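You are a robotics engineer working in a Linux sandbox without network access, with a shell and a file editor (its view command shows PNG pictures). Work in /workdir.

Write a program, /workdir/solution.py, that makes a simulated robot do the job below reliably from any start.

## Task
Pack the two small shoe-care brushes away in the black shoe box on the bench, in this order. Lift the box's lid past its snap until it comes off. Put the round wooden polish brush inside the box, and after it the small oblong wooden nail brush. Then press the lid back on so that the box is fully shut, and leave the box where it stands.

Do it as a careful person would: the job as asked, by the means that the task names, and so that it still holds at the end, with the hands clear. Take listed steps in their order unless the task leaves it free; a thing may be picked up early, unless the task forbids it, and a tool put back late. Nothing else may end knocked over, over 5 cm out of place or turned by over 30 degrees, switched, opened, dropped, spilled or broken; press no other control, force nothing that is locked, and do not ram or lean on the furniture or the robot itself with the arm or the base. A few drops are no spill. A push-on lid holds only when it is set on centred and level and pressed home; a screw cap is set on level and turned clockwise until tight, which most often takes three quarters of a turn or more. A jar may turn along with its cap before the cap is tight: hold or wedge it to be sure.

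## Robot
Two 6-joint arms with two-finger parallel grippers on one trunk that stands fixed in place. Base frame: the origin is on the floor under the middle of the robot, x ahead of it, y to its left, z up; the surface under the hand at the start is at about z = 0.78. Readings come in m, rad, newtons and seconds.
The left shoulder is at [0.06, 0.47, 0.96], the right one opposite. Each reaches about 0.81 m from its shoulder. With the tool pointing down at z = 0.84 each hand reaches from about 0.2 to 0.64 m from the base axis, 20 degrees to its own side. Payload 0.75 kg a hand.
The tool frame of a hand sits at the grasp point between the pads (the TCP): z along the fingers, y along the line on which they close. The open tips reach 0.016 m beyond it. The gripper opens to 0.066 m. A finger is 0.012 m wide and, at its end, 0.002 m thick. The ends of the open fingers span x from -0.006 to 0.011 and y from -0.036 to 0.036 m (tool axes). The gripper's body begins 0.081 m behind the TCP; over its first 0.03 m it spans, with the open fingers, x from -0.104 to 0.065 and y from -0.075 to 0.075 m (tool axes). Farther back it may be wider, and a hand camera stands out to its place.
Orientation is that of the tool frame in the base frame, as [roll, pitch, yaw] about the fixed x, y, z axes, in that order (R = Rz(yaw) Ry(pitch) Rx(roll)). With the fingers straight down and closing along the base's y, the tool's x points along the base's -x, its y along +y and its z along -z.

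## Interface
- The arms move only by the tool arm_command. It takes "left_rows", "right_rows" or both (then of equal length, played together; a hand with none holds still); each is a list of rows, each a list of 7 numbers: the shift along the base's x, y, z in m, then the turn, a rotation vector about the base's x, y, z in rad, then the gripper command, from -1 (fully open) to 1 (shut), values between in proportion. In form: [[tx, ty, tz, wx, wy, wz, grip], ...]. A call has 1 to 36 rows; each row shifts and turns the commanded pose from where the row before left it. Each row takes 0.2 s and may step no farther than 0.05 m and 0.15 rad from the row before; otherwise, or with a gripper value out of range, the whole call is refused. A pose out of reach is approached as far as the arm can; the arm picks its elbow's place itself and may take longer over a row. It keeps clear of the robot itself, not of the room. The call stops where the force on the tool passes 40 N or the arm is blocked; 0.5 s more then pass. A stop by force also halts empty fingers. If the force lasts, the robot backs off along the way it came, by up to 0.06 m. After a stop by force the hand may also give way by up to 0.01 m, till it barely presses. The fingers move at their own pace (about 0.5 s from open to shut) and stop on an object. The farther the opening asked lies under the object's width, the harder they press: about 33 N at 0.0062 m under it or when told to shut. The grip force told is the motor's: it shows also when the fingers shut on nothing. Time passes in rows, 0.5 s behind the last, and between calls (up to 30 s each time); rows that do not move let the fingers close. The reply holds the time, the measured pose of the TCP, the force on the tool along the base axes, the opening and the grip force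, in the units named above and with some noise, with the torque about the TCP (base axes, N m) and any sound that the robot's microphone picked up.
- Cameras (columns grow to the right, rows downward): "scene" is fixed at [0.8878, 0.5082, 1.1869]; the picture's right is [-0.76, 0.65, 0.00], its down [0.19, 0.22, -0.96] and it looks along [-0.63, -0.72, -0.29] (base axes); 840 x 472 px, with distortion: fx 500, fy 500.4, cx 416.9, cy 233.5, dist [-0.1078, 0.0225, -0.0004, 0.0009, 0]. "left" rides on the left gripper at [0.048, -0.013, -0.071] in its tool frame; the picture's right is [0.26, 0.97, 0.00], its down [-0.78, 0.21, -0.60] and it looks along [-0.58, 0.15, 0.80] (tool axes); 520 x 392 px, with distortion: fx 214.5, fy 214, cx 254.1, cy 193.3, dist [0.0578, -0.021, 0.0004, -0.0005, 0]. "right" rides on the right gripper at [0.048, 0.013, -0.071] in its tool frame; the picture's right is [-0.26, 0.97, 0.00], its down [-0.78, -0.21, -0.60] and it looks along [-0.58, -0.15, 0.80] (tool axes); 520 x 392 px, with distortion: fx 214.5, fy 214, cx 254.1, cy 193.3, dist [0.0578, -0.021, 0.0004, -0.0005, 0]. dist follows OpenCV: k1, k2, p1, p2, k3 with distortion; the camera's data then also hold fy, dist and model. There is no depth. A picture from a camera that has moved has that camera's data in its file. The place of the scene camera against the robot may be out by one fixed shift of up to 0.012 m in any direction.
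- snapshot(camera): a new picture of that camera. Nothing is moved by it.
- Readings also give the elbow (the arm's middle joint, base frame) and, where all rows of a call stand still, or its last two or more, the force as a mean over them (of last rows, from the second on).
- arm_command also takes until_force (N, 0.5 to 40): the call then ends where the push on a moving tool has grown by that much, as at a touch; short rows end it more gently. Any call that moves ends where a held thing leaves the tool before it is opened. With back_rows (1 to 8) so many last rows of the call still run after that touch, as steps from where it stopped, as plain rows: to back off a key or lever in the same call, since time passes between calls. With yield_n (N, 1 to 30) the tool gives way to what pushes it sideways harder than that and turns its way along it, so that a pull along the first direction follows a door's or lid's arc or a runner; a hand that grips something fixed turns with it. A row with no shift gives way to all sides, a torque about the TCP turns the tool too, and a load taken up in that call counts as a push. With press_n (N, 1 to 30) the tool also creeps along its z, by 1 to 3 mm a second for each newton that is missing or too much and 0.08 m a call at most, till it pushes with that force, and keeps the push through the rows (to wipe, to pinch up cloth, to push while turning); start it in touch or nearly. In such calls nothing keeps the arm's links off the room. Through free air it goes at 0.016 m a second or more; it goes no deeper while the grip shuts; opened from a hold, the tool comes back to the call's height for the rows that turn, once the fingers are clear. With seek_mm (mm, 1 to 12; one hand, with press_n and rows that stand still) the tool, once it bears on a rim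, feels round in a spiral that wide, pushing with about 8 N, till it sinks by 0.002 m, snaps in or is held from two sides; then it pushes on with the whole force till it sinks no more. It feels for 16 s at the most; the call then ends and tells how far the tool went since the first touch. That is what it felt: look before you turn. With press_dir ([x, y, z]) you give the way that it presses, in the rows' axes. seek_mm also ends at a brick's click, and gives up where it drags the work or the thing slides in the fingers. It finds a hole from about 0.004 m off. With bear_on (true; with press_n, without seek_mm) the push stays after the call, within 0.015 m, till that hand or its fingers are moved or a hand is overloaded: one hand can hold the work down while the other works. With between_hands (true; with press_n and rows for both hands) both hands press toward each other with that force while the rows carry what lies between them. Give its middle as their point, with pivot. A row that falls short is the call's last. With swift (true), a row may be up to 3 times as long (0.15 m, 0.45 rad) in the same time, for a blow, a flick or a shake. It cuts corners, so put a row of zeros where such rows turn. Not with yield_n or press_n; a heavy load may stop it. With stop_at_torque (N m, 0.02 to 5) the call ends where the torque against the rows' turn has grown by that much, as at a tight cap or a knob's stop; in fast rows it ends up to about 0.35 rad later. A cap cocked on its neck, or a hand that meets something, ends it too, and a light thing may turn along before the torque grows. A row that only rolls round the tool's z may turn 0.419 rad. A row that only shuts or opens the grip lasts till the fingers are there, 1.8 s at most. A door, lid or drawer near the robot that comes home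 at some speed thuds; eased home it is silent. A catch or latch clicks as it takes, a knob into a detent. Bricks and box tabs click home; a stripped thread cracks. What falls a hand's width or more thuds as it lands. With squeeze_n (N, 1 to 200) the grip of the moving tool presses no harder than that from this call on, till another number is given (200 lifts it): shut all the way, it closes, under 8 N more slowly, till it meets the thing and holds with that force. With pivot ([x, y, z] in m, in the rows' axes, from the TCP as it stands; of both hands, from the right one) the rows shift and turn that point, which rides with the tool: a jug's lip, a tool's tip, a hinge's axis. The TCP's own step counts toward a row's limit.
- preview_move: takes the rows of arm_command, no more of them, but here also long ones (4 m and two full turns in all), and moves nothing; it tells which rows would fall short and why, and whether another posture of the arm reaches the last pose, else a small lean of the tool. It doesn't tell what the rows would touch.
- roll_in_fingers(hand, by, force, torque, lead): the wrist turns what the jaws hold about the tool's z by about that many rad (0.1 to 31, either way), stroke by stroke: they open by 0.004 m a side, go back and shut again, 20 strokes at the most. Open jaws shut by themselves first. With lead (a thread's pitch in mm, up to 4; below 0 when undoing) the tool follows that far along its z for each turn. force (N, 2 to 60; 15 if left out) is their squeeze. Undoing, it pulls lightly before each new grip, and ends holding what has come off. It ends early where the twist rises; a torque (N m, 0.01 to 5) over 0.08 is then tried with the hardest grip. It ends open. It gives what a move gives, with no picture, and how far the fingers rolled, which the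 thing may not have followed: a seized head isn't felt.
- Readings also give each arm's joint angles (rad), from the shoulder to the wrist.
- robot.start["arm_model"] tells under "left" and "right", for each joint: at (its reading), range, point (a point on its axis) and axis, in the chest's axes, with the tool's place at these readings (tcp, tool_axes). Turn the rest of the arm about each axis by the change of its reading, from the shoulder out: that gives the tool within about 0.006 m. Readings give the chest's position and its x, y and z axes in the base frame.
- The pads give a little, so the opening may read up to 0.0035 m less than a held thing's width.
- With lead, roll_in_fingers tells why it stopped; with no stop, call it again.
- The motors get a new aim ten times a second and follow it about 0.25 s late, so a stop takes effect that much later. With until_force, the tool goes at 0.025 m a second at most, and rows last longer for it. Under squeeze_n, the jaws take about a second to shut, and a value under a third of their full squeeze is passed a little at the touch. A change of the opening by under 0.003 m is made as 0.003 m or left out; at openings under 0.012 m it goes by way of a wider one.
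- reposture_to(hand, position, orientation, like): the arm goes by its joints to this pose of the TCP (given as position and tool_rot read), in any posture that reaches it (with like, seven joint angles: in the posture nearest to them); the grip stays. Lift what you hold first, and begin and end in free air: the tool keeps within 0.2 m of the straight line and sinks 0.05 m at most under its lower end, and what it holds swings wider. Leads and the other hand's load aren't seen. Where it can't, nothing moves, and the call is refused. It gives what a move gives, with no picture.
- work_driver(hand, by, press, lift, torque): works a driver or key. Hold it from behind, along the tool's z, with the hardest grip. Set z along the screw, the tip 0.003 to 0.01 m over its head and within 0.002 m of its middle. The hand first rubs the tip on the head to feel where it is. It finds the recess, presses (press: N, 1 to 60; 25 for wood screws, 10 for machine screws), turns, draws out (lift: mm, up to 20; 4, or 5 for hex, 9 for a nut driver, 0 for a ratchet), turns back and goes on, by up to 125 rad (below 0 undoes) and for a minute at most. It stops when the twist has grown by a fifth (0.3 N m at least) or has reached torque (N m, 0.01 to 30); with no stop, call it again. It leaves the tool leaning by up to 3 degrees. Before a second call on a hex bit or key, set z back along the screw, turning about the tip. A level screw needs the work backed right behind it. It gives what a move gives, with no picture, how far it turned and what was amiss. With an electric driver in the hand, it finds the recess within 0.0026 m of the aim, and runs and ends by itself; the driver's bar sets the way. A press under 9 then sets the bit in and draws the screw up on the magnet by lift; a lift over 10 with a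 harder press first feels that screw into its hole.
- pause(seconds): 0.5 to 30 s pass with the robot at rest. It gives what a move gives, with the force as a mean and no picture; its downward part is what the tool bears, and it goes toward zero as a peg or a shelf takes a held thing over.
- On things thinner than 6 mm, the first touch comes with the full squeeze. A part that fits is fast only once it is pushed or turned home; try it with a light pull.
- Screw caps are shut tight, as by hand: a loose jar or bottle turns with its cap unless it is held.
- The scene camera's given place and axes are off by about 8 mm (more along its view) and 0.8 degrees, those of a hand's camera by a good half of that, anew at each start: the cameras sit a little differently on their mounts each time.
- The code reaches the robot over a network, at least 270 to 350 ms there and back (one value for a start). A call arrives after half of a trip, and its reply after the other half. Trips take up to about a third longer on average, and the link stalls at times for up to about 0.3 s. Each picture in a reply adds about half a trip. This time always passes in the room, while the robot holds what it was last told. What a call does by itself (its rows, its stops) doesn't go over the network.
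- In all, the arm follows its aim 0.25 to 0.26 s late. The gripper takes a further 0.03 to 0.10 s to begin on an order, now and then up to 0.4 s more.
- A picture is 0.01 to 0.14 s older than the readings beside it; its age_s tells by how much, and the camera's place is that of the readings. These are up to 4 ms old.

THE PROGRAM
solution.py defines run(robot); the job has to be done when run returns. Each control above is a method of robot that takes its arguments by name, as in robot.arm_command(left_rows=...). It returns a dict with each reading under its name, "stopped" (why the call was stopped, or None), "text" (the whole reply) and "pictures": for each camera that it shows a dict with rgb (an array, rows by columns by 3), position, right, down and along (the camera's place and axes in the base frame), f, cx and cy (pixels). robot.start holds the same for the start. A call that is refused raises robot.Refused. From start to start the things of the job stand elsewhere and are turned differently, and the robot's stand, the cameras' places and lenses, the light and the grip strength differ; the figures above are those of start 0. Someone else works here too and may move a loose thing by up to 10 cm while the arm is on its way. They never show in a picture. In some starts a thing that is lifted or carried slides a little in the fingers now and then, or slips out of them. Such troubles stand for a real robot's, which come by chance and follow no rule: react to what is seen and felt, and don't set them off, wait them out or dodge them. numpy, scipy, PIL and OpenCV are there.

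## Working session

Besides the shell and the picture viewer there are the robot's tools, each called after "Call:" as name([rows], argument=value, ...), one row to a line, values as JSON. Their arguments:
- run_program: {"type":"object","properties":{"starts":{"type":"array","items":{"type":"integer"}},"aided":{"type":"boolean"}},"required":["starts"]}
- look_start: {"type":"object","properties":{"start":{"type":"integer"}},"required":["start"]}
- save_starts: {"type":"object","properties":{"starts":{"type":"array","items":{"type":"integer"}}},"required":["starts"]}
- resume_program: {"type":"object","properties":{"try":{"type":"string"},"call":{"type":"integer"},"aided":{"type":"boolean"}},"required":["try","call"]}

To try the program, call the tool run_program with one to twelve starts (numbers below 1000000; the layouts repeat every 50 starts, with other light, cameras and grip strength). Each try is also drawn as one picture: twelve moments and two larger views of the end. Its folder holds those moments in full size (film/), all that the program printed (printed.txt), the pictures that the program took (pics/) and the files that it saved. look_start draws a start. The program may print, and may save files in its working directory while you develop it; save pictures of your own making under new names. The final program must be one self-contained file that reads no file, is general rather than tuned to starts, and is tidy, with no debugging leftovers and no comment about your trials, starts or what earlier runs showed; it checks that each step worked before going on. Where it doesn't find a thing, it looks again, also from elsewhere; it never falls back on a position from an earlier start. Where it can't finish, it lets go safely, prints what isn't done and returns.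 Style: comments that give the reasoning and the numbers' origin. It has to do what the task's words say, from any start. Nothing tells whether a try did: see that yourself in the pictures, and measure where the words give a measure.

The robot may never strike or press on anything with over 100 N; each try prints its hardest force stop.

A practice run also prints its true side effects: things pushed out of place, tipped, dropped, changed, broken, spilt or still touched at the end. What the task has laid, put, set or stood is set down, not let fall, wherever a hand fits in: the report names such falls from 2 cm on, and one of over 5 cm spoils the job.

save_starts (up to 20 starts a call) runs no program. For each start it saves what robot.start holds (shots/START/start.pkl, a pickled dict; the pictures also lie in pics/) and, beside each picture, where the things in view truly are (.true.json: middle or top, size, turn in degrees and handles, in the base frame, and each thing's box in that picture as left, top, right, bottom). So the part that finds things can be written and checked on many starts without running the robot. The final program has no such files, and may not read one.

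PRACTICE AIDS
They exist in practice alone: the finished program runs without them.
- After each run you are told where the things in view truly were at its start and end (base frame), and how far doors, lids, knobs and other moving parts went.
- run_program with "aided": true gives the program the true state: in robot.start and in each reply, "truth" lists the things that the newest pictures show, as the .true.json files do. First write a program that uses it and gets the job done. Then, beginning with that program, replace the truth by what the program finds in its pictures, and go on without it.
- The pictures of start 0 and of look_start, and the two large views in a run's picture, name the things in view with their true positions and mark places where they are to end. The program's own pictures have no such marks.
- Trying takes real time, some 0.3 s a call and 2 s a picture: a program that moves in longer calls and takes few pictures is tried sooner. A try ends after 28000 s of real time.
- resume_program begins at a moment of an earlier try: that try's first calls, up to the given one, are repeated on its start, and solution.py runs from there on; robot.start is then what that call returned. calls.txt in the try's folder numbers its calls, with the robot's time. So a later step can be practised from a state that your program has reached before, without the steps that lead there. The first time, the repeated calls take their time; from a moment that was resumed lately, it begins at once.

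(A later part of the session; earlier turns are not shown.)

```bash
cd /workdir; cat src/f_plan.py src/g_eyes.py
```

```text
# ---------------------------------------------------------------- where to grip and to set down

PAD = np.array([0.004, 0, 0.007])           # the part of the finger pads that grips a brush
WALL = 0.003                                # thickness of the box's walls and floor


def hand_points(opening):
    """Points about 9 mm apart on the hand's surface."""
    points = []
    for corners in HAND + [part[0] for piece in (0, 1) for part in finger_parts(opening, piece)]:
        steps = [np.linspace(0, 1, int(np.linalg.norm(corners[0] - corners[k]) / 0.009) + 2) for k in (4, 2, 1)]
        shares = np.stack(np.meshgrid(*steps), -1).reshape(-1, 1, 3)
        shares = shares[((shares == 0) | (shares == 1)).any((1, 2))]
        points.append(np.where(SIDES, shares, 1 - shares).prod(-1) @ corners)
    return np.concatenate(points)


class Ground:
    """A height map of the bench with the box and its lid, and posts (x, y, radius, top) for the rest."""
    CELL = 0.002
    CORNER = np.array([0.0, -0.5])

    def __init__(self, box, lid, posts):
        self.box, self.grown = box, {}
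        xy = np.moveaxis(np.mgrid[:450, :550], 0, -1) * self.CELL + self.CORNER
        beyond = (np.abs((xy - box.p[:2]) @ box.R[:2, :2]) - BOX[:2] / 2).max(-1)
        self.heights = np.where(beyond > 0, 0, np.where(beyond < -WALL, WALL, BOX[2])).astype(np.float32)
        corners = (box * lid).at(LID_PART[0])
        outline = cv2.convexHull(np.rint((corners[:, :2] - self.CORNER) / self.CELL)[:, ::-1].astype(np.int32))
        cv2.fillConvexPoly(self.heights, outline, corners[:, 2].max() - BENCH)
        for x, y, radius, top in posts:
            i, j = np.rint(([x, y] - self.CORNER) / self.CELL).astype(int)
            post = cv2.circle(np.zeros_like(self.heights), (j, i), int(radius / self.CELL), top - BENCH, -1)
            self.heights = np.maximum(self.heights, post)

    def lowest(self, points, spots, margin):
        """How low a body can come straight down over each spot, keeping `margin` to the sides.

        `points` (..., 3) are the body's, from its origin; `spots` (..., 2) are for that origin.
        """
        if margin not in self.grown:
            disc = cv2.getStructuringElement(cv2.MORPH_ELLIPSE, (2 * round(margin / self.CELL) + 1,) * 2)
            self.grown[margin] = BENCH + cv2.dilate(self.heights + (self.heights > 0.02) * margin / 2, disc)
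        cells = np.rint((points[..., :2] + spots[..., None, :] - self.CORNER) / self.CELL).astype(int)
        i, j = np.moveaxis(cells.clip(0, np.array(self.heights.shape) - 1), -1, 0)
        return (self.grown[margin][i, j] - points[..., 2]).max(-1)


def clutter(view, find):
    """Posts for what is not bench round a brush. None of it is taken to be higher than a shoe."""
    points = np.mgrid[-0.1:0.101:0.01, -0.1:0.101:0.01, 0:1].reshape(3, -1).T + [*middle_of(find)[:2], BENCH]
    own = cv2.dilate(np.maximum(*silhouette(view, find.brush, find.pose)), np.ones((21, 21)))
    brown, seen = view.sample(np.maximum(cv2.blur(view.brown, (5, 5)), own), points[None])
    return [(x, y, 0.006, BENCH + 0.1) for x, y, _ in points[(seen & (brown < 0.15))[0]]]


def posts_for(brush, pose):
    """Posts that cover a brush."""
    points = pose.at(brush.points)
    spine = pose.at(brush.middle + np.outer([-0.03, 0, 0.03], brush.axis))
    return [(x, y, 0.022, points[:, 2].max()) for x, y in np.unique(spine[:, :2].round(3), axis=0)]


def leaning(yaw, forward, sideways):
    return turn(Z, yaw) @ DOWN @ turn(Y, forward) @ turn(X, sideways)


def rolls_freely(arm, p, R):
    """Whether the hand's roll stays clear of its stop, half a turn from the camera facing the arm."""
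    return (p - arm.shoulder)[..., :2] @ unit(R[:2, 0]) < 0.85 * np.linalg.norm((p - arm.shoulder)[..., :2], axis=-1)


class Places:
    """The hand poses in the box's open half that the arm reaches, each as low as the hand fits."""

    def __init__(self, arm, ground, opening):
        self.ground = ground
        grid = np.mgrid[-0.06:0.061:0.01, 0.03:0.131:0.01, 0:1].reshape(3, -1).T
        spots, points, found = ground.box.at(grid) + 0.06 * Z, hand_points(opening), []
        for yaw, forward, sideways in itertools.product(range(0, 360, 15), range(-40, 41, 10), (-20, -10, 0, 10, 20)):
            R = leaning(yaw, forward, sideways)
            near = spots[(arm.stretch(spots, R) < REACH - 0.004) & rolls_freely(arm, spots, R)]
            turned = points @ R.T
            awkward = 0.0001 * (abs(forward) + 2 * abs(sideways)) + 0.15 * (arm.stretch(near, R) - EASY_REACH).clip(0)
            for margin in (0.006, 0.012):
                heights = ground.lowest(turned[turned[:, 2] < 0.13], near[:, :2], margin)
                found += [(spot[:2], R, z, charge + 0.012 - margin) for spot, z, charge in zip(near, heights, awkward)]
        found.sort(key=lambda place: place[2] + place[3])
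        self.spots, self.R, self.heights, self.charges = map(np.array, zip(*found[:6000]))

    def best(self, brush, held):
        """Cost and hand pose for setting down a brush that lies at `held` in the tool frame.

        The cost is how far its middle sinks when let go (m), plus small charges for awkwardness.
        """
        points = np.swapaxes(self.R @ held.at(brush.points[::3]).T, 1, 2)
        heights = np.maximum(self.heights, self.ground.lowest(points, self.spots, 0.008))
        middles = self.R @ held.at(brush.middle)
        fall = heights + middles[:, 2] - (BENCH + WALL + brush.middle[2])
        tilt = np.degrees(np.arccos(np.clip((self.R @ held.R[:, 2])[:, 2], -1, 1)))
        # The round brush topples when it lands aslant; the nail brush just settles.
        cost = fall.clip(0) + self.charges + np.minimum(tilt, 45) * (0.0008 if brush is ROUND else 0.00005)
        if brush is ROUND:
            # The spot where the hand gets lowest is kept free for the flatter nail brush.
            cost += 0.4 * (0.07 - np.linalg.norm(self.spots + middles[:, :2] - self.spots[0], axis=1)).clip(0)
        k = cost.argmin()
        return cost[k], Pose([*self.spots[k], heights[k]], self.R[k])


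def best_grip(arm, find, ground, places):
    """The hand pose that grips a brush clear of everything and lets it be set down best."""
    axis = find.pose.R @ find.brush.axis
    heading = np.degrees(np.arctan2(axis[1], axis[0]))
    yaws = range(0, 360, 20) if abs(axis[2]) > 0.9 else (heading, heading + 180)
    points, options = hand_points(min(find.rest.width + 0.024, FULL_OPENING)), []
    for grip, forward, sideways in itertools.product(find.rest.grips, range(-30, 31, 10), (-12, 0, 12)):
        setting_down = None
        for yaw in yaws:
            R = leaning(yaw, forward, sideways)
            hand = Pose(find.pose.at(grip) - R @ PAD, R)
            # The look before the grip is taken from 0.05 m farther back.
            stretch = max(arm.stretch(hand.p, R), arm.stretch(hand.p + 0.05 * Z, R))
            if stretch > REACH - 0.004 or not rolls_freely(arm, hand.p, R):
                continue
            margins = [m for m in (0.004, 0.01, 0.02) if ground.lowest(points @ R.T, hand.p[:2], m) < hand.p[2]]
            if not margins:
                continue
            if setting_down is None or len(yaws) == 2:
                setting_down = places.best(find.brush, hand.inverse() * find.pose)[0]
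            off_middle = np.linalg.norm((find.pose.at(grip) - middle_of(find))[:2])
            options.append((setting_down + 0.0001 * abs(forward) + 0.0005 * abs(sideways) + 0.15 * off_middle
                            + 0.6 * (0.02 - max(margins)) + 0.4 * max(stretch - 0.57, 0)
                            + 0.001 * np.linalg.norm(log(R @ arm.pose.R.T)), hand))
    return min(options, key=lambda option: option[0])[1] if options else None


# ---------------------------------------------------------------- keeping track by the hand cameras

Shot = namedtuple("Shot", "arm picture reading J opening other")


class Sight(namedtuple("Sight", "box lid offsets covariance hits shares")):
    """The box and the lid as fitted to some shots; hits and shares are for the two in turn.

    The lid's pose is in the right hand's frame while that holds it, else in the box's frame.
    """

    def fits(self, k, hits):
        # Shadows and the label hide up to a third of an outline; a wrong fit covers under half.
        return self.hits[k] >= hits and self.shares[k] > 0.55

    @property
    def merit(self):
        return np.dot(self.hits, self.shares)


class Eyes:
    """Where the box and the hands truly are: a Kalman filter fed with the box's outline.

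    Its state is the error of each joint's reading (left, right) and the box's x, y and yaw.
    """

    def __init__(self, body):
        self.body = body
        pictures = body.robot.start["pictures"]
        self.given = {arm: arm.reading.inverse() * camera_frame(pictures[arm.side]) for arm in body.arms}
        self.mounts, self.mounted = dict(self.given), set()
        self.slots = dict(zip(body.arms, (slice(0, 6), slice(6, 12))))
        self.last_q = {arm: arm.q for arm in body.arms}
        self.box, self.lid = None, SHUT
        # Joint errors of 1.5 degrees make up the hands' stated error of 2 to 6 degrees.
        self.covariance = np.diag(np.r_[np.full(12, np.radians(1.5)), 0.03, 0.03, 0.2] ** 2)

    def shoot(self, arm, picture=None):
        if picture is None:
            reply = self.body.robot.snapshot(camera=arm.side)
            self.body.listen(reply)
            picture = reply["pictures"][arm.side]
        # Play and sag make the joints' errors wander as the posture changes.
        wander = min(0.002 + 0.02 * np.abs(arm.q - self.last_q[arm]).max(), 0.012)
        self.covariance[self.slots[arm], self.slots[arm]] += wander ** 2 * np.eye(6)
        self.last_q[arm] = arm.q
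        other = next(other for other in self.body.arms if other is not arm)
        return Shot(arm, picture, camera_frame(picture) * self.given[arm].inverse(), arm.J, arm.opening,
                    (other.pose, other.opening))

    def box_may_have_moved(self, shift, yaw):
        self.covariance[12:, 12:] += np.diag([shift, shift, yaw]) ** 2

    def view(self, shot):
        view = View(shot.picture, shot.reading.plus(shot.J @ shot.arm.offset), self.mounts[shot.arm])
        other_pose, other_opening = shot.other
        for piece in (0, 1):
            for corners, _ in finger_parts(shot.opening, piece):
                view.cover(view.pose.at(corners), 3)
            for corners, _ in finger_parts(other_opening, piece):
                view.cover(other_pose.at(corners), 6)
        for corners in HAND:
            view.cover(other_pose.at(corners), 6)
        if shot.arm is self.body.left and shot.arm.load:
            view.cover(view.pose.at(BRUSH_IN_HAND), 3)
        return view

    def fit_mount(self, shots):
        """Find a camera's true place on its hand from where it sees the open finger tips."""
        arm = shots[0].arm
        views = [View(shot.picture, self.given[arm]) for shot in shots]
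        fingers = Thing(Pose(), *finger_parts(shots[0].opening, 0))
        # The stated errors: some 4 mm, more along the view, and half a degree.
        root = np.kron(np.eye(2), self.given[arm].R) * [0.004, 0.004, 0.007, 0.007, 0.007, 0.007]
        fit = fit_outlines(views, [fingers], dict.fromkeys(views, root))
        # A third of the model's outline lies across the fingers, and dark things hide more.
        if fit.shares[fingers] > 0.35:
            self.mounts[arm] = views[0].camera
            self.mounted.add(arm)

    def sight(self, shots, box=None, lid=None):
        """Fit the box to the shots, without believing the result yet.

        The lid is fitted apart from the box if it is held, or if a guess `lid` is given.
        """
        right, box = self.body.right, box or self.box
        root = np.pad(np.linalg.cholesky(self.covariance), ((0, 0), (0, 6)))
        views = [self.view(shot) for shot in shots]
        movers = {view: shot.J @ root[self.slots[shot.arm]] for view, shot in zip(views, shots)}
        things = [Thing(box, BOX_PART, *([] if lid or right.load else [lid_part(self.lid)]))]
        movers[things[0]] = np.eye(6)[:, [0, 1, 5]] @ root[12:]
        own = np.eye(21)[15:]
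        if right.load:
            # A held lid hardly shifts or rolls in the fingers, but it droops and swings.
            things.append(Thing(right.pose, lid_part(right.load)))
            movers[things[1]] = (np.diag([0.002, 0.003, 0.002, 0.08, 0.015, 0.03]) @ own
                                 + right.J @ root[self.slots[right]])
        elif lid:
            things.append(Thing(box * lid, LID_PART))
            movers[things[1]] = np.diag([0.012, 0.015, 0.012, 0.07, 0.07, 0.05]) @ own + movers[things[0]]
        fit = fit_outlines(views, things, movers)
        offsets = {arm: arm.offset + (root @ fit.state)[slot] for arm, slot in self.slots.items()}
        if right.load:
            lid = right.reading.plus(right.J @ offsets[right]).inverse() * things[1].pose * right.load
        elif lid:
            lid = things[0].pose.inverse() * things[1].pose
        return Sight(things[0].pose, lid, offsets, root @ fit.covariance @ root.T,
                     [fit.hits[thing] for thing in things], [fit.shares[thing] for thing in things])

    def believe(self, sight):
        self.box, self.covariance = sight.box, sight.covariance
        for arm, offset in sight.offsets.items():
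            arm.offset = offset

    def look(self, shots):
        """Take over a sight in which the box's outline fits, and return it; else return None."""
        sight = self.sight(shots)
        if not sight.fits(0, 10):
            return None
        self.believe(sight)
        return sight

    def find_box(self, shots):
        """Fit the box afresh at each place where it may be, and believe the best fit if it is good."""
        self.covariance[12:], self.covariance[:, 12:] = 0, 0
        self.box_may_have_moved(0.02, 0.12)
        best = max((self.sight(shots, guess) for guess in self.guess_box(shots)), key=lambda sight: sight.merit)
        if best.hits[0] < 35 or best.shares[0] < 0.7:
            return False
        self.believe(best)
        return True

    def guess_box(self, shots):
        """Places for the box, from where on the whole bench the lid may be: colourless, with brown round it."""
        x, y, yaw = np.mgrid[0.3:0.75:0.015, -0.45:0.45:0.015, -90:90:10].reshape(3, -1)
        inside = np.mgrid[-0.8:0.81:0.8, -0.84:0.85:0.42].reshape(2, -1).T * LID[:2] / 2
        sides = np.array([(1, 0)] * 5 + [(-1, 0)] * 5 + [(0, 1)] * 3 + [(0, -1)] * 3)
        along = np.r_[np.tile(np.linspace(-0.8, 0.8, 5), 2), np.tile([-0.7, 0, 0.7], 2)]
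        outside = sides * (LID[:2] / 2 + 0.025) + np.abs(sides[:, ::-1]) * along[:, None] * LID[:2] / 2

        def turned(flat):
            return (flat @ [1, 1j]) * np.exp(1j * np.radians(yaw))[:, None]

        def placed(flat, z):
            spots = turned(flat) + (x + 1j * y)[:, None]
            return np.stack(np.broadcast_arrays(spots.real, spots.imag, z), -1)

        score = np.zeros(len(x))
        for view in map(self.view, shots):
            # Before a side that faces the camera the bench shows at its foot, else behind its top.
            to_eye = view.camera.p[:2] @ [1, 1j] - (x + 1j * y)[:, None] - turned(outside)
            z = np.where((to_eye * turned(sides).conj()).real > 0, BENCH, BENCH + BOX[2])
            for points, sign in ((placed(inside, BENCH + BOX[2]), -1), (placed(outside, z), 1)):
                for k in range(0, len(x), 20000):
                    brown, seen = view.sample(view.brown, points[k:k + 20000])
                    # A point that disagrees tells more than one that agrees.
                    score[k:k + 20000] += np.sum(seen * (np.minimum(sign * (brown - 0.5), 0.4) * 2.5 - 0.4), 1)
        guesses = []
        for _ in range(6):
            k = score.argmax()
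            guesses.append(Pose([x[k], y[k], BENCH], turn(Z, yaw[k])) * Pose(-self.lid.p * [1, 1, 0]))
            score[(np.hypot(x - x[k], y - y[k]) < 0.04) & (np.abs(yaw - yaw[k]) < 25)] = -np.inf
        return guesses
```

```bash
cd /workdir; cat src/h_job.py
```

```text
# ---------------------------------------------------------------- the job

def at_tip(point, R):
    """The hand pose that puts the middle of the finger ends at a point."""
    return Pose(np.asarray(point) - R @ TIP, R)


def slanting(degrees, closing):
    """Tool axes for fingers that point along +y, so many degrees downward."""
    return tool_axes(turn(X, -degrees) @ Y, closing)


def inward(side):
    """Tool axes for fingers that come down at 45 degrees onto the box's left (1) or right (-1) end."""
    return tool_axes([0, -side, -1], side * X)


def apart(a, b):
    return np.linalg.norm((a - b)[:2])


def raised(pose):
    """The pose at the height at which a hand, and what it holds, pass over the box and its lid."""
    return pose.shifted(Z * max(1.0 - pose.p[2], 0))


def pinch(depth):
    """The right hand's pose, in the lid's frame, with its lower finger so far under the right end.

    Slanted by 8 degrees, the upper finger gets past the lid's rounded edge even when the box's
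    wall lets the lower one only 0.004 m under the skirt.
    """
    return Pose([0, -LID[1] / 2 - 0.0125 + depth, 0.003], slanting(8, Z))


# The lid is too wide for the fingers but for that pinch, and on the bench it would leave no edge
# to get under. So once it is off it is laid astride the box, and slid aside till its middle is
# 0.02 m short of the box's end: there it still rests by itself.
SET_DOWN, ASIDE = 0.03, 0.132
# Where the left camera sees all of the box between and above its fingers, in the box's frame.
OVERVIEW = Pose([-0.1, 0.08, 0.3], leaning(-20, 0, 0))
# Places from which the left camera searches the bench; the first one shows nearly all of it.
LOOKOUTS = [(0.25, 0.2), (0.33, 0.29), (0.33, 0.11), (0.45, 0.2), (0.25, 0.36), (0.45, 0.34), (0.27, 0.0)]


class Job:
    def __init__(self, robot):
        self.body = Body(robot)
        self.left, self.right = self.body.arms
        self.eyes = Eyes(self.body)
        self.lost = True        # whether the box has to be searched for
        self.been_off = False   # whether the lid has been seen clear of the box
        self.squeezes = [18, 24, 18, 28]    # for the tries at the snap (N); each shifts the box a little
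        self.packed = {}        # the brushes in the box, with their poses in its frame
        self.picked_at = None

    @property
    def box(self):
        return self.eyes.box

    @property
    def lid(self):
        return self.eyes.lid

    @property
    def snapped(self):
        """The snap pops as it gives, and is heard again as it takes."""
        return self.body.sounds.rfind("snap") >= self.body.sounds.rfind("pop")

    def shoot(self, *arms):
        return [self.eyes.shoot(arm) for arm in arms or self.body.arms]

    def travel(self, goals):
        """Take hands to their goals by way of a safe height."""
        self.body.move({arm: arm.route(raised(arm.pose), raised(goal), goal) for arm, goal in goals.items()},
                       step=0.04, swing=0.14)

    def draw_back(self, *arms):
        """Take hands that reach in from the side away from the box, gently at first."""
        for way, step in ((0.015, 0.004), (0.045, 0.02)):
            self.body.move({arm: arm.pose.shifted(-way * unit(arm.pose.R[:, 2] * [1, 1, 0])) for arm in arms},
                           step=step, touching=True)
        self.eyes.box_may_have_moved(0.008, 0.04)
        for arm in arms:
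            arm.gap = FULL_OPENING

    # ------------------------------------------------------------ the box

    def find_box(self):
        """Search the bench for the box, then take a closer look from beside where it seems to be."""
        first = self.box is None
        pictures = self.body.robot.start["pictures"]
        shots = [self.eyes.shoot(arm, pictures[arm.side]) for arm in self.body.arms] if first else self.shoot()
        for x, y, z in ((-0.12, 0.35, 0.23), (-0.2, 0.2, 0.3), (-0.1, 0.26, 0.33)):
            middle = self.box.p if self.eyes.find_box(shots) else np.array([0.5, 0, BENCH])
            self.travel({arm: Pose(middle + [x, side * y, z], leaning(0, 10, 0))
                         for arm, side in zip(self.body.arms, (1, -1))})
            shots = shots[-2:] + self.shoot()
            # Beside the box the fingers stand out against the bare bench.
            for arm in self.body.arms:
                if arm not in self.eyes.mounted and not arm.load:
                    self.eyes.fit_mount([shot for shot in shots if shot.arm is arm])
            if self.eyes.find_box(shots) and len(self.eyes.mounted) == 2:
                self.lost = False
                return
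        raise Setback("the shoe box was not found")

    def check_box(self, *arms):
        if not self.eyes.look(self.shoot(*arms)):
            self.lost = True
            raise Setback("the box is not where it was")

    def pry(self, squeeze):
        """Work the lid's right end up past the snap.

        The box is lighter than the snap is strong, so it must be held down, and its walls can
        only be held by friction. The hands squeeze it from its ends just under the lid's skirt.
        The right hand then rolls about its far finger, which stays put on the wall, so that its
        near finger rises under the skirt.
        """
        left, right = self.body.arms
        pry_R = turn(Z, 3) @ slanting(25, -X)      # turned a little, so that the far finger bears

        def poses(gap, lift=0.0):
            # The skirt ends 0.084 m up, and the round brush, which may stand close by, 0.062 m.
            return {left: self.box * at_tip([0, BOX[1] / 2 + gap, 0.066 + gap], inward(1)),
                    right: self.box * at_tip([0, -BOX[1] / 2 - gap, 0.066 + lift + gap / 3], pry_R)}

        self.travel(poses(0.06))
        self.check_box()
        left.gap, right.gap = 0.0, 0.03
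        try:
            self.body.move(poses(0.015), step=0.015)
            self.check_box()
            self.body.settle(poses(0.003), step=0.006, within=0.0015)
            push = {left: -squeeze * self.box.R[:, 1], right: squeeze * self.box.R[:, 1]}
            self.body.move(poses(-0.002), least=8, push=push, rest=2)
            start = poses(-0.002, 0.008)[right]
            self.body.move({right: start}, least=3, push=push, rest=1)
            far_tip = start.at([0.002, -0.016, TIP[2]])
            rolled = [start.turned(turn(self.box.R[:, 1], angle), far_tip) for angle in range(0, 55, 6)]
            for k in (3, 6, 9):
                self.body.move({right: rolled[k - 2:k + 1]}, least=2, push=push, rest=1)
            # Rolled as far as the hand may go, the fingers spread to lift the rest of the way.
            for gap in (0.037, 0.044, 0.05):
                if self.snapped:
                    self.body.set_gap(right, gap)
            right.gap = 0.03
            self.body.move({right: rolled[6].shifted(-0.012 * Z)}, least=5, push=push)
        finally:
            self.draw_back(left, right)

    # ------------------------------------------------------------ the lid

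    def find_lid(self):
        """See how the lid lies on the box."""
        beside = SHUT * pinch(-0.07 - max(shift_of(self.lid), 0)).shifted(0.02 * Z)
        self.travel({self.left: self.box * OVERVIEW, self.right: self.box * beside})
        shots = self.shoot()
        sight = max((self.eyes.sight(shots, lid=guess) for guess in (self.lid, SHUT, astride(0.06))),
                    key=lambda sight: sight.merit)
        if not (sight.fits(0, 10) and sight.fits(1, 25)):
            self.lost = True
            raise Setback("the lid is not seen on the box")
        self.eyes.believe(sight)
        # Where the box's walls hold the lid, they tell its pose better than the pictures do.
        right_down, left_down = ends_down(sight.lid)
        self.eyes.lid = sight.lid if not right_down else SHUT if left_down else astride(shift_of(sight.lid))

    def pinch_lid(self):
        right = self.right
        overhang = -BOX[1] / 2 - self.lid.at([0, -LID[1] / 2, -LID[2] / 2])[1]
        # Told to go 0.004 m into the wall, the finger is sure to get as deep as it can.
        depth = min(overhang + 0.004, 0.014)

        def pose(depth):
            return self.box * self.lid * pinch(depth)

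        self.body.move({right: pose(-0.016)}, step=0.015)
        self.check_box(right)
        self.body.settle({right: pose(-0.002)}, step=0.006)
        self.body.move({right: pose(depth)}, step=0.003, touching=True, rest=1)
        self.eyes.box_may_have_moved(0.003, 0.01)
        self.check_box()
        self.body.set_gap(right, 0.0)
        if not 0.028 < right.opening < 0.042 or self.snapped:
            raise Setback("the lid is not loose between the fingers")
        # The pads set the lid's height and roll in the hand, but not its place across them.
        across = (pose(0).inverse() * right.pose).p @ pinch(0).R[0]
        right.load = pinch(min(depth, overhang)).shifted(across * X).inverse()

    def let_lid_go(self):
        """Open the right hand, which lowers the lid's end by 0.015 m, and come clear of it."""
        self.body.set_gap(self.right, FULL_OPENING)
        end = self.lid.at([0, -LID[1] / 2, 0])
        self.body.move({self.right: self.box * Pose(end + [0, -0.008, 0.009], slanting(15, Z))},
                       step=0.005, swing=0.06, touching=True)

    def holding_lid(self, x, z, pitch, roll):
        """The right hand's pose that has the lid's right end so far across and above the rim."""
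        end = np.array([0, -LID[1] / 2, -LID[2] / 2])
        R = turn(X, pitch) @ turn(Y, -roll)
        lid = Pose([x, end[1] - SET_DOWN, BOX[2] + z] - R @ end, R)
        return self.box * lid * self.right.load.inverse()

    def lift_lid(self):
        """Lift the loose lid clear of the box, and lay it astride."""
        right = self.right
        try:
            self.pinch_lid()
            # The far end droops in the pinch, and would jam on the box if it lagged behind.
            lifted = right.pose.turned(turn(self.box.R[:, 0], 4), right.pose.p)
            lifted.p[2] = BENCH + BOX[2] + 0.05
            self.body.move({right: [lifted, self.holding_lid(-0.008, 0.035, 8, 7)]}, step=0.008, swing=0.03,
                           touching=True)
            self.eyes.box_may_have_moved(0.003, 0.01)
            sight = self.eyes.look(self.shoot())
            if not right.load:
                raise Setback("the lid has slipped out")
            if sight and sight.fits(1, 25):
                self.been_off, right.load = True, sight.lid
            # The skirt clears the walls by only 0.002 m. So the lid comes down rolled, its near
            # skirt well outside the near wall; that is brought against the wall, then the rest.
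            self.body.settle({right: self.holding_lid(-0.008, 0.02, 8, 7)}, step=0.008, swing=0.03)
            for stage in ((-0.008, -0.006, 8, 7), (0.003, -0.006, 8, 7), (0.001, -0.02, 8, 0), (0, -0.033, 6.5, 0)):
                self.body.move({right: self.holding_lid(*stage)}, step=0.004, swing=0.02, touching=True)
            self.eyes.lid = astride(SET_DOWN)
            self.let_lid_go()
        finally:
            self.body.set_gap(right, FULL_OPENING)
            self.draw_back(right)

    def slide_lid_aside(self):
        right = self.right
        try:
            self.pinch_lid()
            way = ASIDE - shift_of(self.lid)
            self.body.move({right: right.pose.shifted(-way * self.box.R[:, 1] + 0.002 * Z)}, step=0.008, touching=True)
            self.eyes.lid = astride(ASIDE)
            self.let_lid_go()
        finally:
            self.body.set_gap(right, FULL_OPENING)
            self.draw_back(right)

    def push_lid(self, side):
        """Push the lid's left (1) or right (-1) end to its place; the other end then drops over the rim."""
        arm = self.left if side > 0 else self.right
        end = self.lid.at([0, side * LID[1] / 2, 0])
        # The fingers go 0.006 m farther than that, for the lid's play and the arm's give.
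        home = [0, side * (LID[1] / 2 - 0.003), max(end[2], SHUT.p[2])]

        def pose(point):
            return self.box * at_tip(point, inward(side))

        self.travel({arm: pose(end + [0, side * 0.04, 0.02])})
        self.check_box()
        arm.gap = 0.0
        try:
            self.body.settle({arm: pose(end + side * 0.014 * Y)}, step=0.01)
            self.body.move({arm: [pose(end + side * 0.003 * Y), pose(home)]}, step=0.006, touching=True, rest=2)
        finally:
            self.draw_back(arm)

    def press_lid(self):
        """Press on the lid's middle, harder each time, till the snap is heard to take."""
        right = self.right

        def pose(height):
            # Leaning away from the shoulder, the hand gets there with the elbow well bent.
            return self.box * at_tip([0, 0, SHUT.p[2] + LID[2] / 2 + height], leaning(45, -30, 0))

        right.gap = 0.0
        self.travel({self.left: self.box * Pose([-0.12, 0.27, 0.28], DOWN), right: pose(0.03)})
        self.body.settle({right: pose(0.006)}, step=0.008)
        try:
            for force in (6, 12, 19, 26, 32):
                self.body.move({right: pose(0.002)}, least=3, push={right: -force * Z}, rest=3)
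                if self.snapped:
                    break
        finally:
            self.body.move({right: pose(0.05)}, step=0.01, touching=True)
            right.gap = FULL_OPENING

    def lay_lid_astride(self):
        """Lift the lid and lay it down anew; if it lies too far left to be pinched, push it back first."""
        if shift_of(self.lid) < -0.003:
            self.push_lid(1)
        else:
            self.lift_lid()

    def open_box(self):
        for _ in range(5):
            while self.snapped:
                if not self.squeezes:
                    raise Setback("the lid's snap does not give")
                self.pry(self.squeezes.pop(0))
            self.find_lid()
            if self.been_off and shift_of(self.lid) > ASIDE - 0.015:
                return
            if self.been_off and ends_down(self.lid)[0] and self.lid is not SHUT:
                self.slide_lid_aside()
            else:
                self.lay_lid_astride()
        raise Setback("the lid does not come aside")

    def close_box(self):
        for _ in range(6):
            self.find_lid()
            if self.lid is SHUT:
                if self.snapped:
                    return
                self.press_lid()
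            elif shift_of(self.lid) > (0.002 if ends_down(self.lid)[0] else 2 * SET_DOWN):
                self.push_lid(-1)
            else:
                self.lay_lid_astride()
        raise Setback("the lid does not shut")

    # ------------------------------------------------------------ the brushes

    def left_view(self):
        shots = self.shoot(self.left)
        self.eyes.look(shots)
        view = self.eyes.view(shots[0])
        view.cover((self.box * self.lid).at(LID_PART[0]), 3)
        return view

    def see_bench(self):
        """The left camera's view, and the brushes on the bench in it."""
        view = self.left_view()
        view.cover(self.box.at(BOX_PART[0]), 3)
        # The bench's near edge lies 0.25 m before the box's middle at the most, its back wall 0.4 m behind.
        return view, find_brushes(view, wood_on_bench, lambda p: 0.22 < p[0] < 0.8 and -0.3 < p[1] < 0.55)

    def look_down_at(self, spot):
        away = unit((spot - self.left.shoulder) * [1, 1, 0])
        self.travel({self.left: Pose([*(spot - 0.02 * away)[:2], 0.97], tool_axes(-Z, np.cross(Z, away)))})

    def see_in_box(self, brush):
        """Whether one more brush than those packed before shows in the box; its pose is noted."""
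        before = [self.box.at(pose.at(other.middle)) for other, pose in self.packed.items() if other is not brush]
        for x, y in ((0, 0.09), (0.05, 0.08), (-0.02, 0.13)):
            self.look_down_at(self.box.at([x, y, 0]))
            view = self.left_view()
            view.free &= view.mask(self.box.at(cuboid([*BOX[:2] - 0.016, 0], BOX[2] * Z)), 1)
            finds = find_brushes(view, wood_in_box, lambda p: all(np.abs(self.box.inverse().at(p))[:2] < BOX[:2] / 2))
            finds = [find for find in finds if find.brush is brush and find.visible > 0.4
                     and all(apart(middle_of(find), spot) > 0.015 for spot in before)]
            if finds:
                self.packed[brush] = self.box.inverse() * max(finds, key=lambda find: find.contrast).pose
                return True
        return False

    def search(self, brush):
        """Look for a brush on the bench, going close to whatever may be it.

        Returns the find and posts for what stands round it, or None.
        """
        hints, lookouts, examined, others = [], list(LOOKOUTS), [], []
        while hints or lookouts:
            if hints:
                examined.append(hints.pop(0))
                self.look_down_at(examined[-1])
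            else:
                self.travel({self.left: Pose([*lookouts.pop(0), 1.04], DOWN)})
            view, finds = self.see_bench()
            for find in sorted(finds, key=lambda find: (find.brush is brush, find.contrast), reverse=True):
                spot = middle_of(find)
                sure = find.visible > 0.75 and np.linalg.norm(spot - view.camera.p) < 0.33
                if sure and find.brush is brush:
                    others += [other for other in finds if other is not find]
                    return find, [post for other in others if apart(middle_of(other), spot) > 0.035
                                  for post in posts_for(other.brush, other.pose)]
                others.append(find)
                if not sure and all(apart(spot, other) > 0.03 for other in examined + hints):
                    hints.insert(0 if find.brush is brush else len(hints), spot)
        return None

    def places(self, gap):
        posts = [post for brush, pose in self.packed.items() for post in posts_for(brush, self.box * pose)]
        return Places(self.left, Ground(self.box, self.lid, posts), gap)

    def pick(self, find, posts):
        """Grip a brush, looking again at each stage of the way down, and lift it."""
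        left, brush = self.left, find.brush
        places = self.places(find.rest.width + 0.012)

        def plan(view=None):
            # Clutter is only guessed from its outline, so it must not rule out every grip.
            for others in (posts + (clutter(view, find) if view else []), posts):
                grip = best_grip(left, find, Ground(self.box, self.lid, others), places)
                if grip:
                    return grip
            raise Setback(f"the {brush.name} cannot be reached")

        def again(within):
            view, finds = self.see_bench()
            near = [new for new in finds if new.brush is brush and new.visible > 0.4
                    and apart(middle_of(new), middle_of(find)) < within]
            if not near:
                raise Setback(f"the {brush.name} is not where it was")
            return view, max(near, key=lambda new: new.contrast)

        self.travel({left: plan().shifted(0.08 * Z)})
        view, find = again(0.03)
        grip = plan(view)
        self.body.move({left: left.route(grip.shifted(0.04 * Z))}, step=0.015)
        _, close = again(0.015)
        grip = grip.shifted((middle_of(close) - middle_of(find)) * [1, 1, 0])
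        find = close
        left.gap = min(find.rest.width + 0.024, FULL_OPENING)
        self.body.settle({left: [grip.shifted(0.025 * Z), grip]}, step=0.008, within=0.003)
        _, find = again(0.01)
        self.body.set_gap(left, 0.0)
        if abs(left.opening - find.rest.width) > 0.008:
            self.body.set_gap(left, FULL_OPENING)
            raise Setback(f"the fingers missed the {brush.name}")
        left.load, self.picked_at = left.pose.inverse() * find.pose, left.pose
        self.body.move({left: left.pose.shifted(0.04 * Z)}, step=0.012)

    def put(self, brush):
        """Set the held brush down in the box."""
        left, held = self.left, self.left.load
        gap = left.opening + 0.014
        place = self.box.inverse() * self.places(gap).best(brush, held)[1]
        above = Pose([*place.p[:2], 0.205], place.R)
        try:
            self.travel({left: self.box * above})
            self.check_box()
            self.body.settle({left: self.box * above}, within=0.003)
            self.body.move({left: self.box * place.shifted(0.015 * Z)}, step=0.012)
            self.body.move({left: self.box * place}, step=0.005, touching=True)
            self.body.set_gap(left, gap)
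        finally:
            # Let go or slipped, a brush that left the hand over the open half has gone inside.
            pose = self.box.inverse() * left.pose * held
            if not left.load and abs(pose.p[0]) < BOX[0] / 2 and 0 < pose.p[1] < BOX[1] / 2:
                self.packed[brush] = pose
            self.body.move({left: raised(left.pose)}, step=0.015, touching=True)

    def pack(self, brush):
        left = self.left
        if not left.load:
            left.gap = FULL_OPENING
            found = self.search(brush)
            if not found:
                # In the box it may lie out of sight, under the lid or behind a wall.
                if brush in self.packed or (self.picked_at and self.see_in_box(brush)):
                    return
                raise Setback(f"the {brush.name} was not found")
            self.packed.pop(brush, None)
            self.pick(*found)
        self.put(brush)
        left.gap = FULL_OPENING
        if not self.see_in_box(brush):
            raise Setback(f"the {brush.name} is not seen in the box")

    # ------------------------------------------------------------ the whole

    def insist(self, step):
        """Try a step till it works, each time from what is then seen; tell whether it did."""
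        for _ in range(7):
            try:
                if self.lost:
                    self.find_box()
                step()
                return True
            except (Setback, self.body.robot.Refused) as setback:
                print(f"Setback: {setback}")
        return False

    def leave(self):
        """Put back a brush that is still held, and take both hands clear."""
        if self.left.load:
            self.travel({self.left: self.picked_at.shifted(0.02 * Z)})
            self.body.move({self.left: self.picked_at}, step=0.005, touching=True)
            self.body.set_gap(self.left, FULL_OPENING)
        self.body.move({arm: raised(arm.pose) for arm in self.body.arms})

    def work(self):
        steps = [("take the lid off", self.open_box),
                 (f"put the {ROUND.name} in", lambda: self.pack(ROUND)),
                 (f"put the {NAIL.name} in", lambda: self.pack(NAIL)),
                 ("press the lid back on", self.close_box)]
        while steps and self.insist(steps[0][1]):
            steps.pop(0)
        self.lost = False
        self.insist(self.leave)
        print("Not done: " + "; ".join(name for name, _ in steps) if steps else "Done.")


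def run(robot):
    Job(robot).work()
```

```bash
cd /workdir; cat dev/wrap.py dev/lg.sh dev/mk.sh dev/sub.py dev/replay.py dev/p2.py dev/t3.py dev/env.py; ls runs shots
```

```text
# ======== practice-only logging (not part of the final program)
import pickle, traceback, builtins, os, sys
_run, _fit, _find, _sight, _Job, _play = run, fit_outlines, find_brushes, Eyes.sight, Job, Body.play
_log = open('log.txt', 'w'); _S = dict(n=0, truth={}, job=None, rec=[], img=0, t=0)
np.set_printoptions(precision=3, suppress=True, linewidth=220)
def _w(*a): builtins.print(*a, file=_log, flush=True)
_ALL = ('box lid', 'shoe box', 'round polish brush', 'nail brush'); _last = {}
def _tr(names=('box lid', 'shoe box'), changed=False):
    T = _S['truth']; o = ''
    for n in names:
        if n in T:
            t = T[n]; x = ' %s[%.0f %.0f %.0f y%.0f t%.0f %.0f-%.0f]' % (n.split()[-1 if 'box' in n else 0], *(1000 * np.array(t['centre'])), t['yaw'], t['tilt'], *(1000 * np.array(t['foot_top_z'])))
            if not changed or _last.get(n) != x: o += x
            if changed: _last[n] = x
    return o
def _arms(arms):
    return ' '.join('%s%s F%s o%.1f/%.0f' % (a.side[0].upper(), np.round(a.pose.p * 1000).astype(int), np.round(a.force).astype(int), a.opening * 1000, a.grip_force) for a in arms)
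def _where():
    f = sys._getframe(2); names = []
    while f:
        if isinstance(f.f_locals.get('self'), _Job) and f.f_code.co_name not in ('work', 'insist', '<lambda>', '<genexpr>'): names.append(f.f_code.co_name)
        f = f.f_back
    return '<'.join(names[:2])
def print(*a):
    _w('#%d' % _S['n'], '!!', *a); builtins.print('#%d' % _S['n'], str(a[0])[:110])
def _p(self, commands, *a, **k):
    try: return _play(self, commands, *a, **k)
    finally: _w('#%d' % _S['n'], '%.0fs' % _S['t'], _where(), _arms(commands), '|', _tr(_ALL, True))
Body.play = _p
class _Robot:
    def __init__(s, r): s._r = r; s.start = r.start; s.Refused = r.Refused; s._note(r.start)
    def _note(s, r):
        for t in r.get('truth') or []: _S['truth'][t['name']] = t
        _S['t'] = r.get('time', _S['t'])
        x = [l for l in r['text'].split('\n') if l and not l.startswith(('left_', 'right_', 'chest', 'time', 'It is shown', 'left joints', 'right joints', 'stops so far'))]
        if x and _S['n'] and 'time' in r: _w('#%d' % _S['n'], '>>', [l[:200] for l in x])
    def __getattr__(s, name):
        def call(**k):
            r = getattr(s._r, name)(**k); _S['n'] += 1; s._note(r); return r
        return call
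def _save(im, tag):
    _S['img'] += 1; name = '%03d_%d_%s' % (_S['n'], _S['img'], tag)
    cv2.putText(im, name, (4, 14), 0, 0.5, (0, 255, 255), 1); cv2.imwrite('v' + name + '.jpg', im, [1, 88])
def _bgr(v): return np.ascontiguousarray((255 * (v.rgb[..., ::-1] / 255.) ** .65).astype(np.uint8))
def fit_outlines(views, things, movers):
    f = _fit(views, things, movers); _S['last'] = (views, things)
    if len(things[0].parts) == 2 and things[0].parts[0][0][:, 2].max() < .05: _w('#%d' % _S['n'], '   mount', list(f.hits.values()), np.round(list(f.shares.values()), 2), np.round(f.state, 1))
    return f
def _s(self, shots, *a, **k):
    if _S.get('shots') is not shots:
        _S['rec'].append(dict(n=_S['n'], shots=[s._replace(arm=s.arm.side)._asdict() for s in shots], a=a, k=k, box=self.box, lid=self.lid, cov=self.covariance.copy(), loads={m.side: m.load for m in self.body.arms},
                          offsets={m.side: m.offset for m in self.body.arms}, mounts={m.side: p for m, p in self.mounts.items()}, truth=dict(_S['truth']), arms={m.side: (m.reading, m.J) for m in self.body.arms}))
        _S['best'] = -1
    _S['shots'] = shots
    s = _sight(self, shots, *a, **k); views, things = _S['last']
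    if s.merit <= _S['best']: return s
    _S['best'] = s.merit
    o = 'box %s y%.1f' % (np.round(s.box.p[:2] * 1000), np.degrees(log(s.box.R)[2]))
    if s.lid is not None:
        h = self.body.right; lid = h.reading.plus(h.J @ s.offsets[h]) * s.lid if h.load else s.box * s.lid; rel = (s.box * SHUT).inverse() * lid
        o += ' lid/seat %s %s' % (np.round(rel.p * 1000), np.round(np.degrees(log(rel.R)), 1))
    for sh in shots[-2:]:
        d = sh.J @ (s.offsets[sh.arm] - sh.arm.offset); o += ' d%s %s %.1f' % (sh.arm.side[0], np.round(d[:3] * 1000), np.degrees(np.linalg.norm(d[3:])))
    _w('#%d' % _S['n'], '   sight', s.hits, np.round(s.shares, 2), o, '|', _tr(_ALL, True))
    for v, sh in list(zip(views, shots))[-2:]:
        im = _bgr(v); own, P, _, S, free = edge_strengths(v, things, 3)
        for u, st, fr, ow in zip(v.pixels(P), S, free, own):
            if fr: cv2.circle(im, (int(u[0] * 4), int(u[1] * 4)), 5, ((0, 255, 0) if ow is things[0] else (255, 255, 0)) if st[2:5].max() > .1 and abs(st.argmax() - 3) < 2 else ((0, 0, 255) if ow is things[0] else (255, 0, 255)), -1, cv2.LINE_AA, 2)
        _save(im, sh.arm.side)
    return s
Eyes.sight = _s
def find_brushes(view, *a, **k):
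    F = _find(view, *a, **k); im = _bgr(view); o = ''
    for f in F:
        for m, c in zip(silhouette(view, f.brush, f.pose), ((0, 255, 0), (255, 0, 255))): cv2.drawContours(im, cv2.findContours(m.copy(), 0, 1)[0], -1, c, 1)
        o += ' %s%d %s c%.2f v%.2f' % (f.brush.name[:4], [r is f.rest for r in f.brush.rests].index(True), np.round(middle_of(f)[:2] * 1000), f.contrast, f.visible)
    _w('#%d' % _S['n'], '   brushes', o); _save(im, 'brush'); return F
class Job(_Job):
    def __init__(self, robot):
        super().__init__(robot); _S['job'] = self
def _plain(x):
    if isinstance(x, Pose): return ('Pose', x.p, x.R)
    if isinstance(x, dict): return {k: _plain(v) for k, v in x.items()}
    if isinstance(x, (list, tuple)): return [_plain(v) for v in x]
    return x
def run(robot):
    try: _run(_Robot(robot))
    except Exception:
        _w(traceback.format_exc()); builtins.print('CRASH', traceback.format_exc()[-300:])
    _w('end', _tr(_ALL))
    if KEEP: pickle.dump(_plain(_S['rec']), open('rec.pkl', 'wb'))
KEEP = True
#!/bin/sh
# compact log: lg.sh run from to
sed -e 's/   */ /g' -e 's/\[ /[/g' -e 's/\. / /g' -e 's/\.\]/]/g' -e 's/ d[lr] \[[^]]*\] [0-9.]*//g' -e 's/<[a-z_]*//' -e 's/ o6[56]\.[0-9]\/0//g' -e 's/ 780-896//' /workdir/runs/$1/log.txt | awk -v a=${2:-0} -v b=${3:-9999} '{n=substr($1,2)+0; if ($1!~/^#/ || (n>=a && n<=b)) print}' | cut -c1-${4:-175}
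#!/bin/sh
cd /workdir && cat src/*.py dev/wrap.py "$@" > solution.py && python3 -m py_compile solution.py && wc -l solution.py
def sub(path, *pairs):
    s=open('/workdir/'+path).read()
    for a,b in pairs:
        assert s.count(a)==1,(path,a,s.count(a))
        s=s.replace(a,b)
    open('/workdir/'+path,'w').write(s)
# offline replay of recorded sights:  from dev/env.py namespace
exec(open('/workdir/dev/env.py').read())
import pickle, types, time
def unplain(x):
    if isinstance(x, (list, tuple)) and len(x) == 3 and isinstance(x[0], str) and x[0] == 'Pose': return Pose(x[1], x[2])
    if isinstance(x, dict): return {k: unplain(v) for k, v in x.items()}
    if isinstance(x, list): return [unplain(v) for v in x]
    return x
def load(run): return unplain(pickle.load(open(f'/workdir/runs/{run}/rec.pkl', 'rb')))
class FA:
    def __init__(s, side): s.side = side
    @property
    def pose(s): return s.reading.plus(s.J @ s.offset)
def rebuild(r):
    arms = {s: FA(s) for s in ('left', 'right')}
    for s, a in arms.items(): a.reading, a.J = r['arms'][s]; a.offset = r['offsets'][s]; a.load = r['loads'][s]
    e = Eyes.__new__(Eyes); e.body = types.SimpleNamespace(arms=tuple(arms.values()), **arms)
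    e.mounts = {arms[s]: p for s, p in r['mounts'].items()}; e.slots = {arms['left']: slice(0, 6), arms['right']: slice(6, 12)}
    e.box, e.covariance, e.lid = r['box'], r['cov'].copy(), r.get('lid', SHUT)
    e.given = {}
    shots = [Shot(**{**s, 'arm': arms[s['arm']]}) for s in r['shots']]
    for sh in shots: e.given[sh.arm] = sh.reading.inverse() * camera_frame(sh.picture)
    k = {x: (arms[y] if isinstance(y, str) else y) for x, y in r['k'].items()}
    return e, shots, k
def overlay(v, things):
    im = np.ascontiguousarray((255 * (v.rgb[..., ::-1] / 255.) ** .65).astype(np.uint8)); own, P, _, S, free = edge_strengths(v, things, 3)
    for u, st, fr, ow in zip(v.pixels(P), S, free, own):
        if fr: cv2.circle(im, (int(u[0] * 4), int(u[1] * 4)), 5, ((0, 255, 0) if ow is things[0] else (255, 255, 0)) if st[2:5].max() > .1 and abs(st.argmax() - 3) < 2 else ((0, 0, 255) if ow is things[0] else (255,0,255)), -1, cv2.LINE_AA, 2)
    return im
def grid(ims, cols):
    ims = list(ims)
    while len(ims) % cols: ims.append(ims[0] * 0)
    cv2.imwrite('/workdir/dev/o.png', np.vstack([np.hstack(ims[i:i + cols]) for i in range(0, len(ims), cols)]))
exec(open('/workdir/dev/env.py').read())
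def desc(h):
    z=h.R[:,2]; return '%s lean%2.0f'%(np.round(h.p,3),np.degrees(np.arccos(-z[2])))
def guided(y0):
    th=np.degrees(np.arcsin(.033/(y0+.1555))); R=turn(X,th)
    return Pose(np.array([0,y0,.116])-R@[0,.1595,-.018],R)
lid=guided(float(sys.argv[1]))
for i in [int(a) for a in sys.argv[2:]]:
    T={t['name']:t for c in ['scene','left','right'] for t in json.load(open(f'shots/{i}/pics/000_{c}.true.json'))['things']}
    arm=Arm('left',pickle.load(open(f'shots/{i}/start.pkl','rb'))); b=T['shoe box']; box=Pose([*b['centre'][:2],BENCH])
    F={B:Find(B,B.rests[0],Pose([*T[B.name]['centre'][:2],BENCH],turn(Z,T[B.name]['yaw'])),1,1) for B in (ROUND,NAIL)}
    posts=posts_for(NAIL,F[NAIL].pose); t=time.time()
    for B in (ROUND,NAIL):
        g=Ground(box,lid,posts); P=Places(arm,g,.048); t1=time.time(); h=best_grip(arm,F[B],g,P)
        if h is None: print(i,B.name,'NONE'); continue
        held=h.inverse()*F[B].pose; c,pl=P.best(B,held); bp=pl*held
        print(i,np.round(box.p[:2],2),B.name[:5],'grip',desc(h),'off %.3f'%np.linalg.norm((h.at(PAD)-F[B].pose.p)[:2]),'place',desc(box.inverse()*pl),'fall %.3f gap %.3f tilt %.0f'%(bp.at(B.middle)[2]-.783-B.middle[2],bp.at(B.points)[:,2].min()-.783,np.degrees(np.arccos(min(1,bp.R[2,2])))),'%.1f %.1fs'%(t1-t,time.time()-t1)); t=time.time()
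        posts=posts_for(B,Pose([*bp.p[:2],.783]))
exec(open('/workdir/dev/replay.py').read())
ims=[]
for a in sys.argv[1:]:
    run,n=a.split(':'); r=[x for x in load(run) if x['n']==int(n)][0]; e,shots,k=rebuild(r); s=e.look(shots); v=e.view(shots[0])
    v.cover((e.box*e.lid).at(LID_PART[0]),3); v.free&=v.mask(e.box.at(cuboid([*BOX[:2]-0.016,0],BOX[2]*Z)),1)
    w,bg=wood_in_box(v)
    red,g,b=np.moveaxis(v.rgb,-1,0); sat=1-b/(red+1)
    f=lambda a,lo,hi: cv2.applyColorMap((np.clip((a-lo)/(hi-lo),0,1)*255).astype(np.uint8),cv2.COLORMAP_TURBO)[:260,60:460]
    ims+=[bgr(v.rgb,.8)[:260,60:460],f(v.hue*v.free,.3,.9),f(sat*v.free,.1,.7),f(w,0,1)]
grid(ims,4)
import glob,pickle,json,sys,time
exec(''.join(open(f).read() for f in sorted(glob.glob('/workdir/src/*.py'))))
np.set_printoptions(precision=3,suppress=True,linewidth=200)
def show(ims,cols,sc=1,path='/workdir/dev/o.png'):
    h=max(i.shape[0] for i in ims); w=max(i.shape[1] for i in ims)
    ims=[np.pad(i,((0,h-i.shape[0]),(0,w-i.shape[1]),(0,0))) for i in ims]
    while len(ims)%cols: ims.append(ims[0]*0)
    o=np.vstack([np.hstack(ims[i:i+cols]) for i in range(0,len(ims),cols)])
    cv2.imwrite(path,cv2.resize(o,None,fx=sc,fy=sc,interpolation=cv2.INTER_AREA if sc<1 else cv2.INTER_CUBIC))
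def bgr(rgb,g=0.7,text=''):
    im=np.ascontiguousarray((255*(np.clip(rgb,0,255)[...,::-1]/255.)**g).astype(np.uint8))
    cv2.putText(im,text,(4,14),0,0.5,(0,255,255),1); return im
def dotsat(im,uv,c=(0,255,0),r=1):
    for u in uv: cv2.circle(im,(int(round(u[0]*4)),int(round(u[1]*4))),int(r*4),c,-1,cv2.LINE_AA,2)
runs:
002_start1
003_start1
004_start12
005_start12
006_start12
007_start12
008_start12
009_start12
010_start12
011_start3
011_start5
012_start0
012_start10
012_start13
012_start14
012_start2
012_start4
012_start6
012_start7
013_start2
014_start14
015_start12
016_start12
017_start12
018_start12
019_start0
019_start1
019_start12
020_start0
020_start12

shots:
0
1
10
11
12
13
14
15
16
17
18
19
2
3
4
5
6
7
8
9
```

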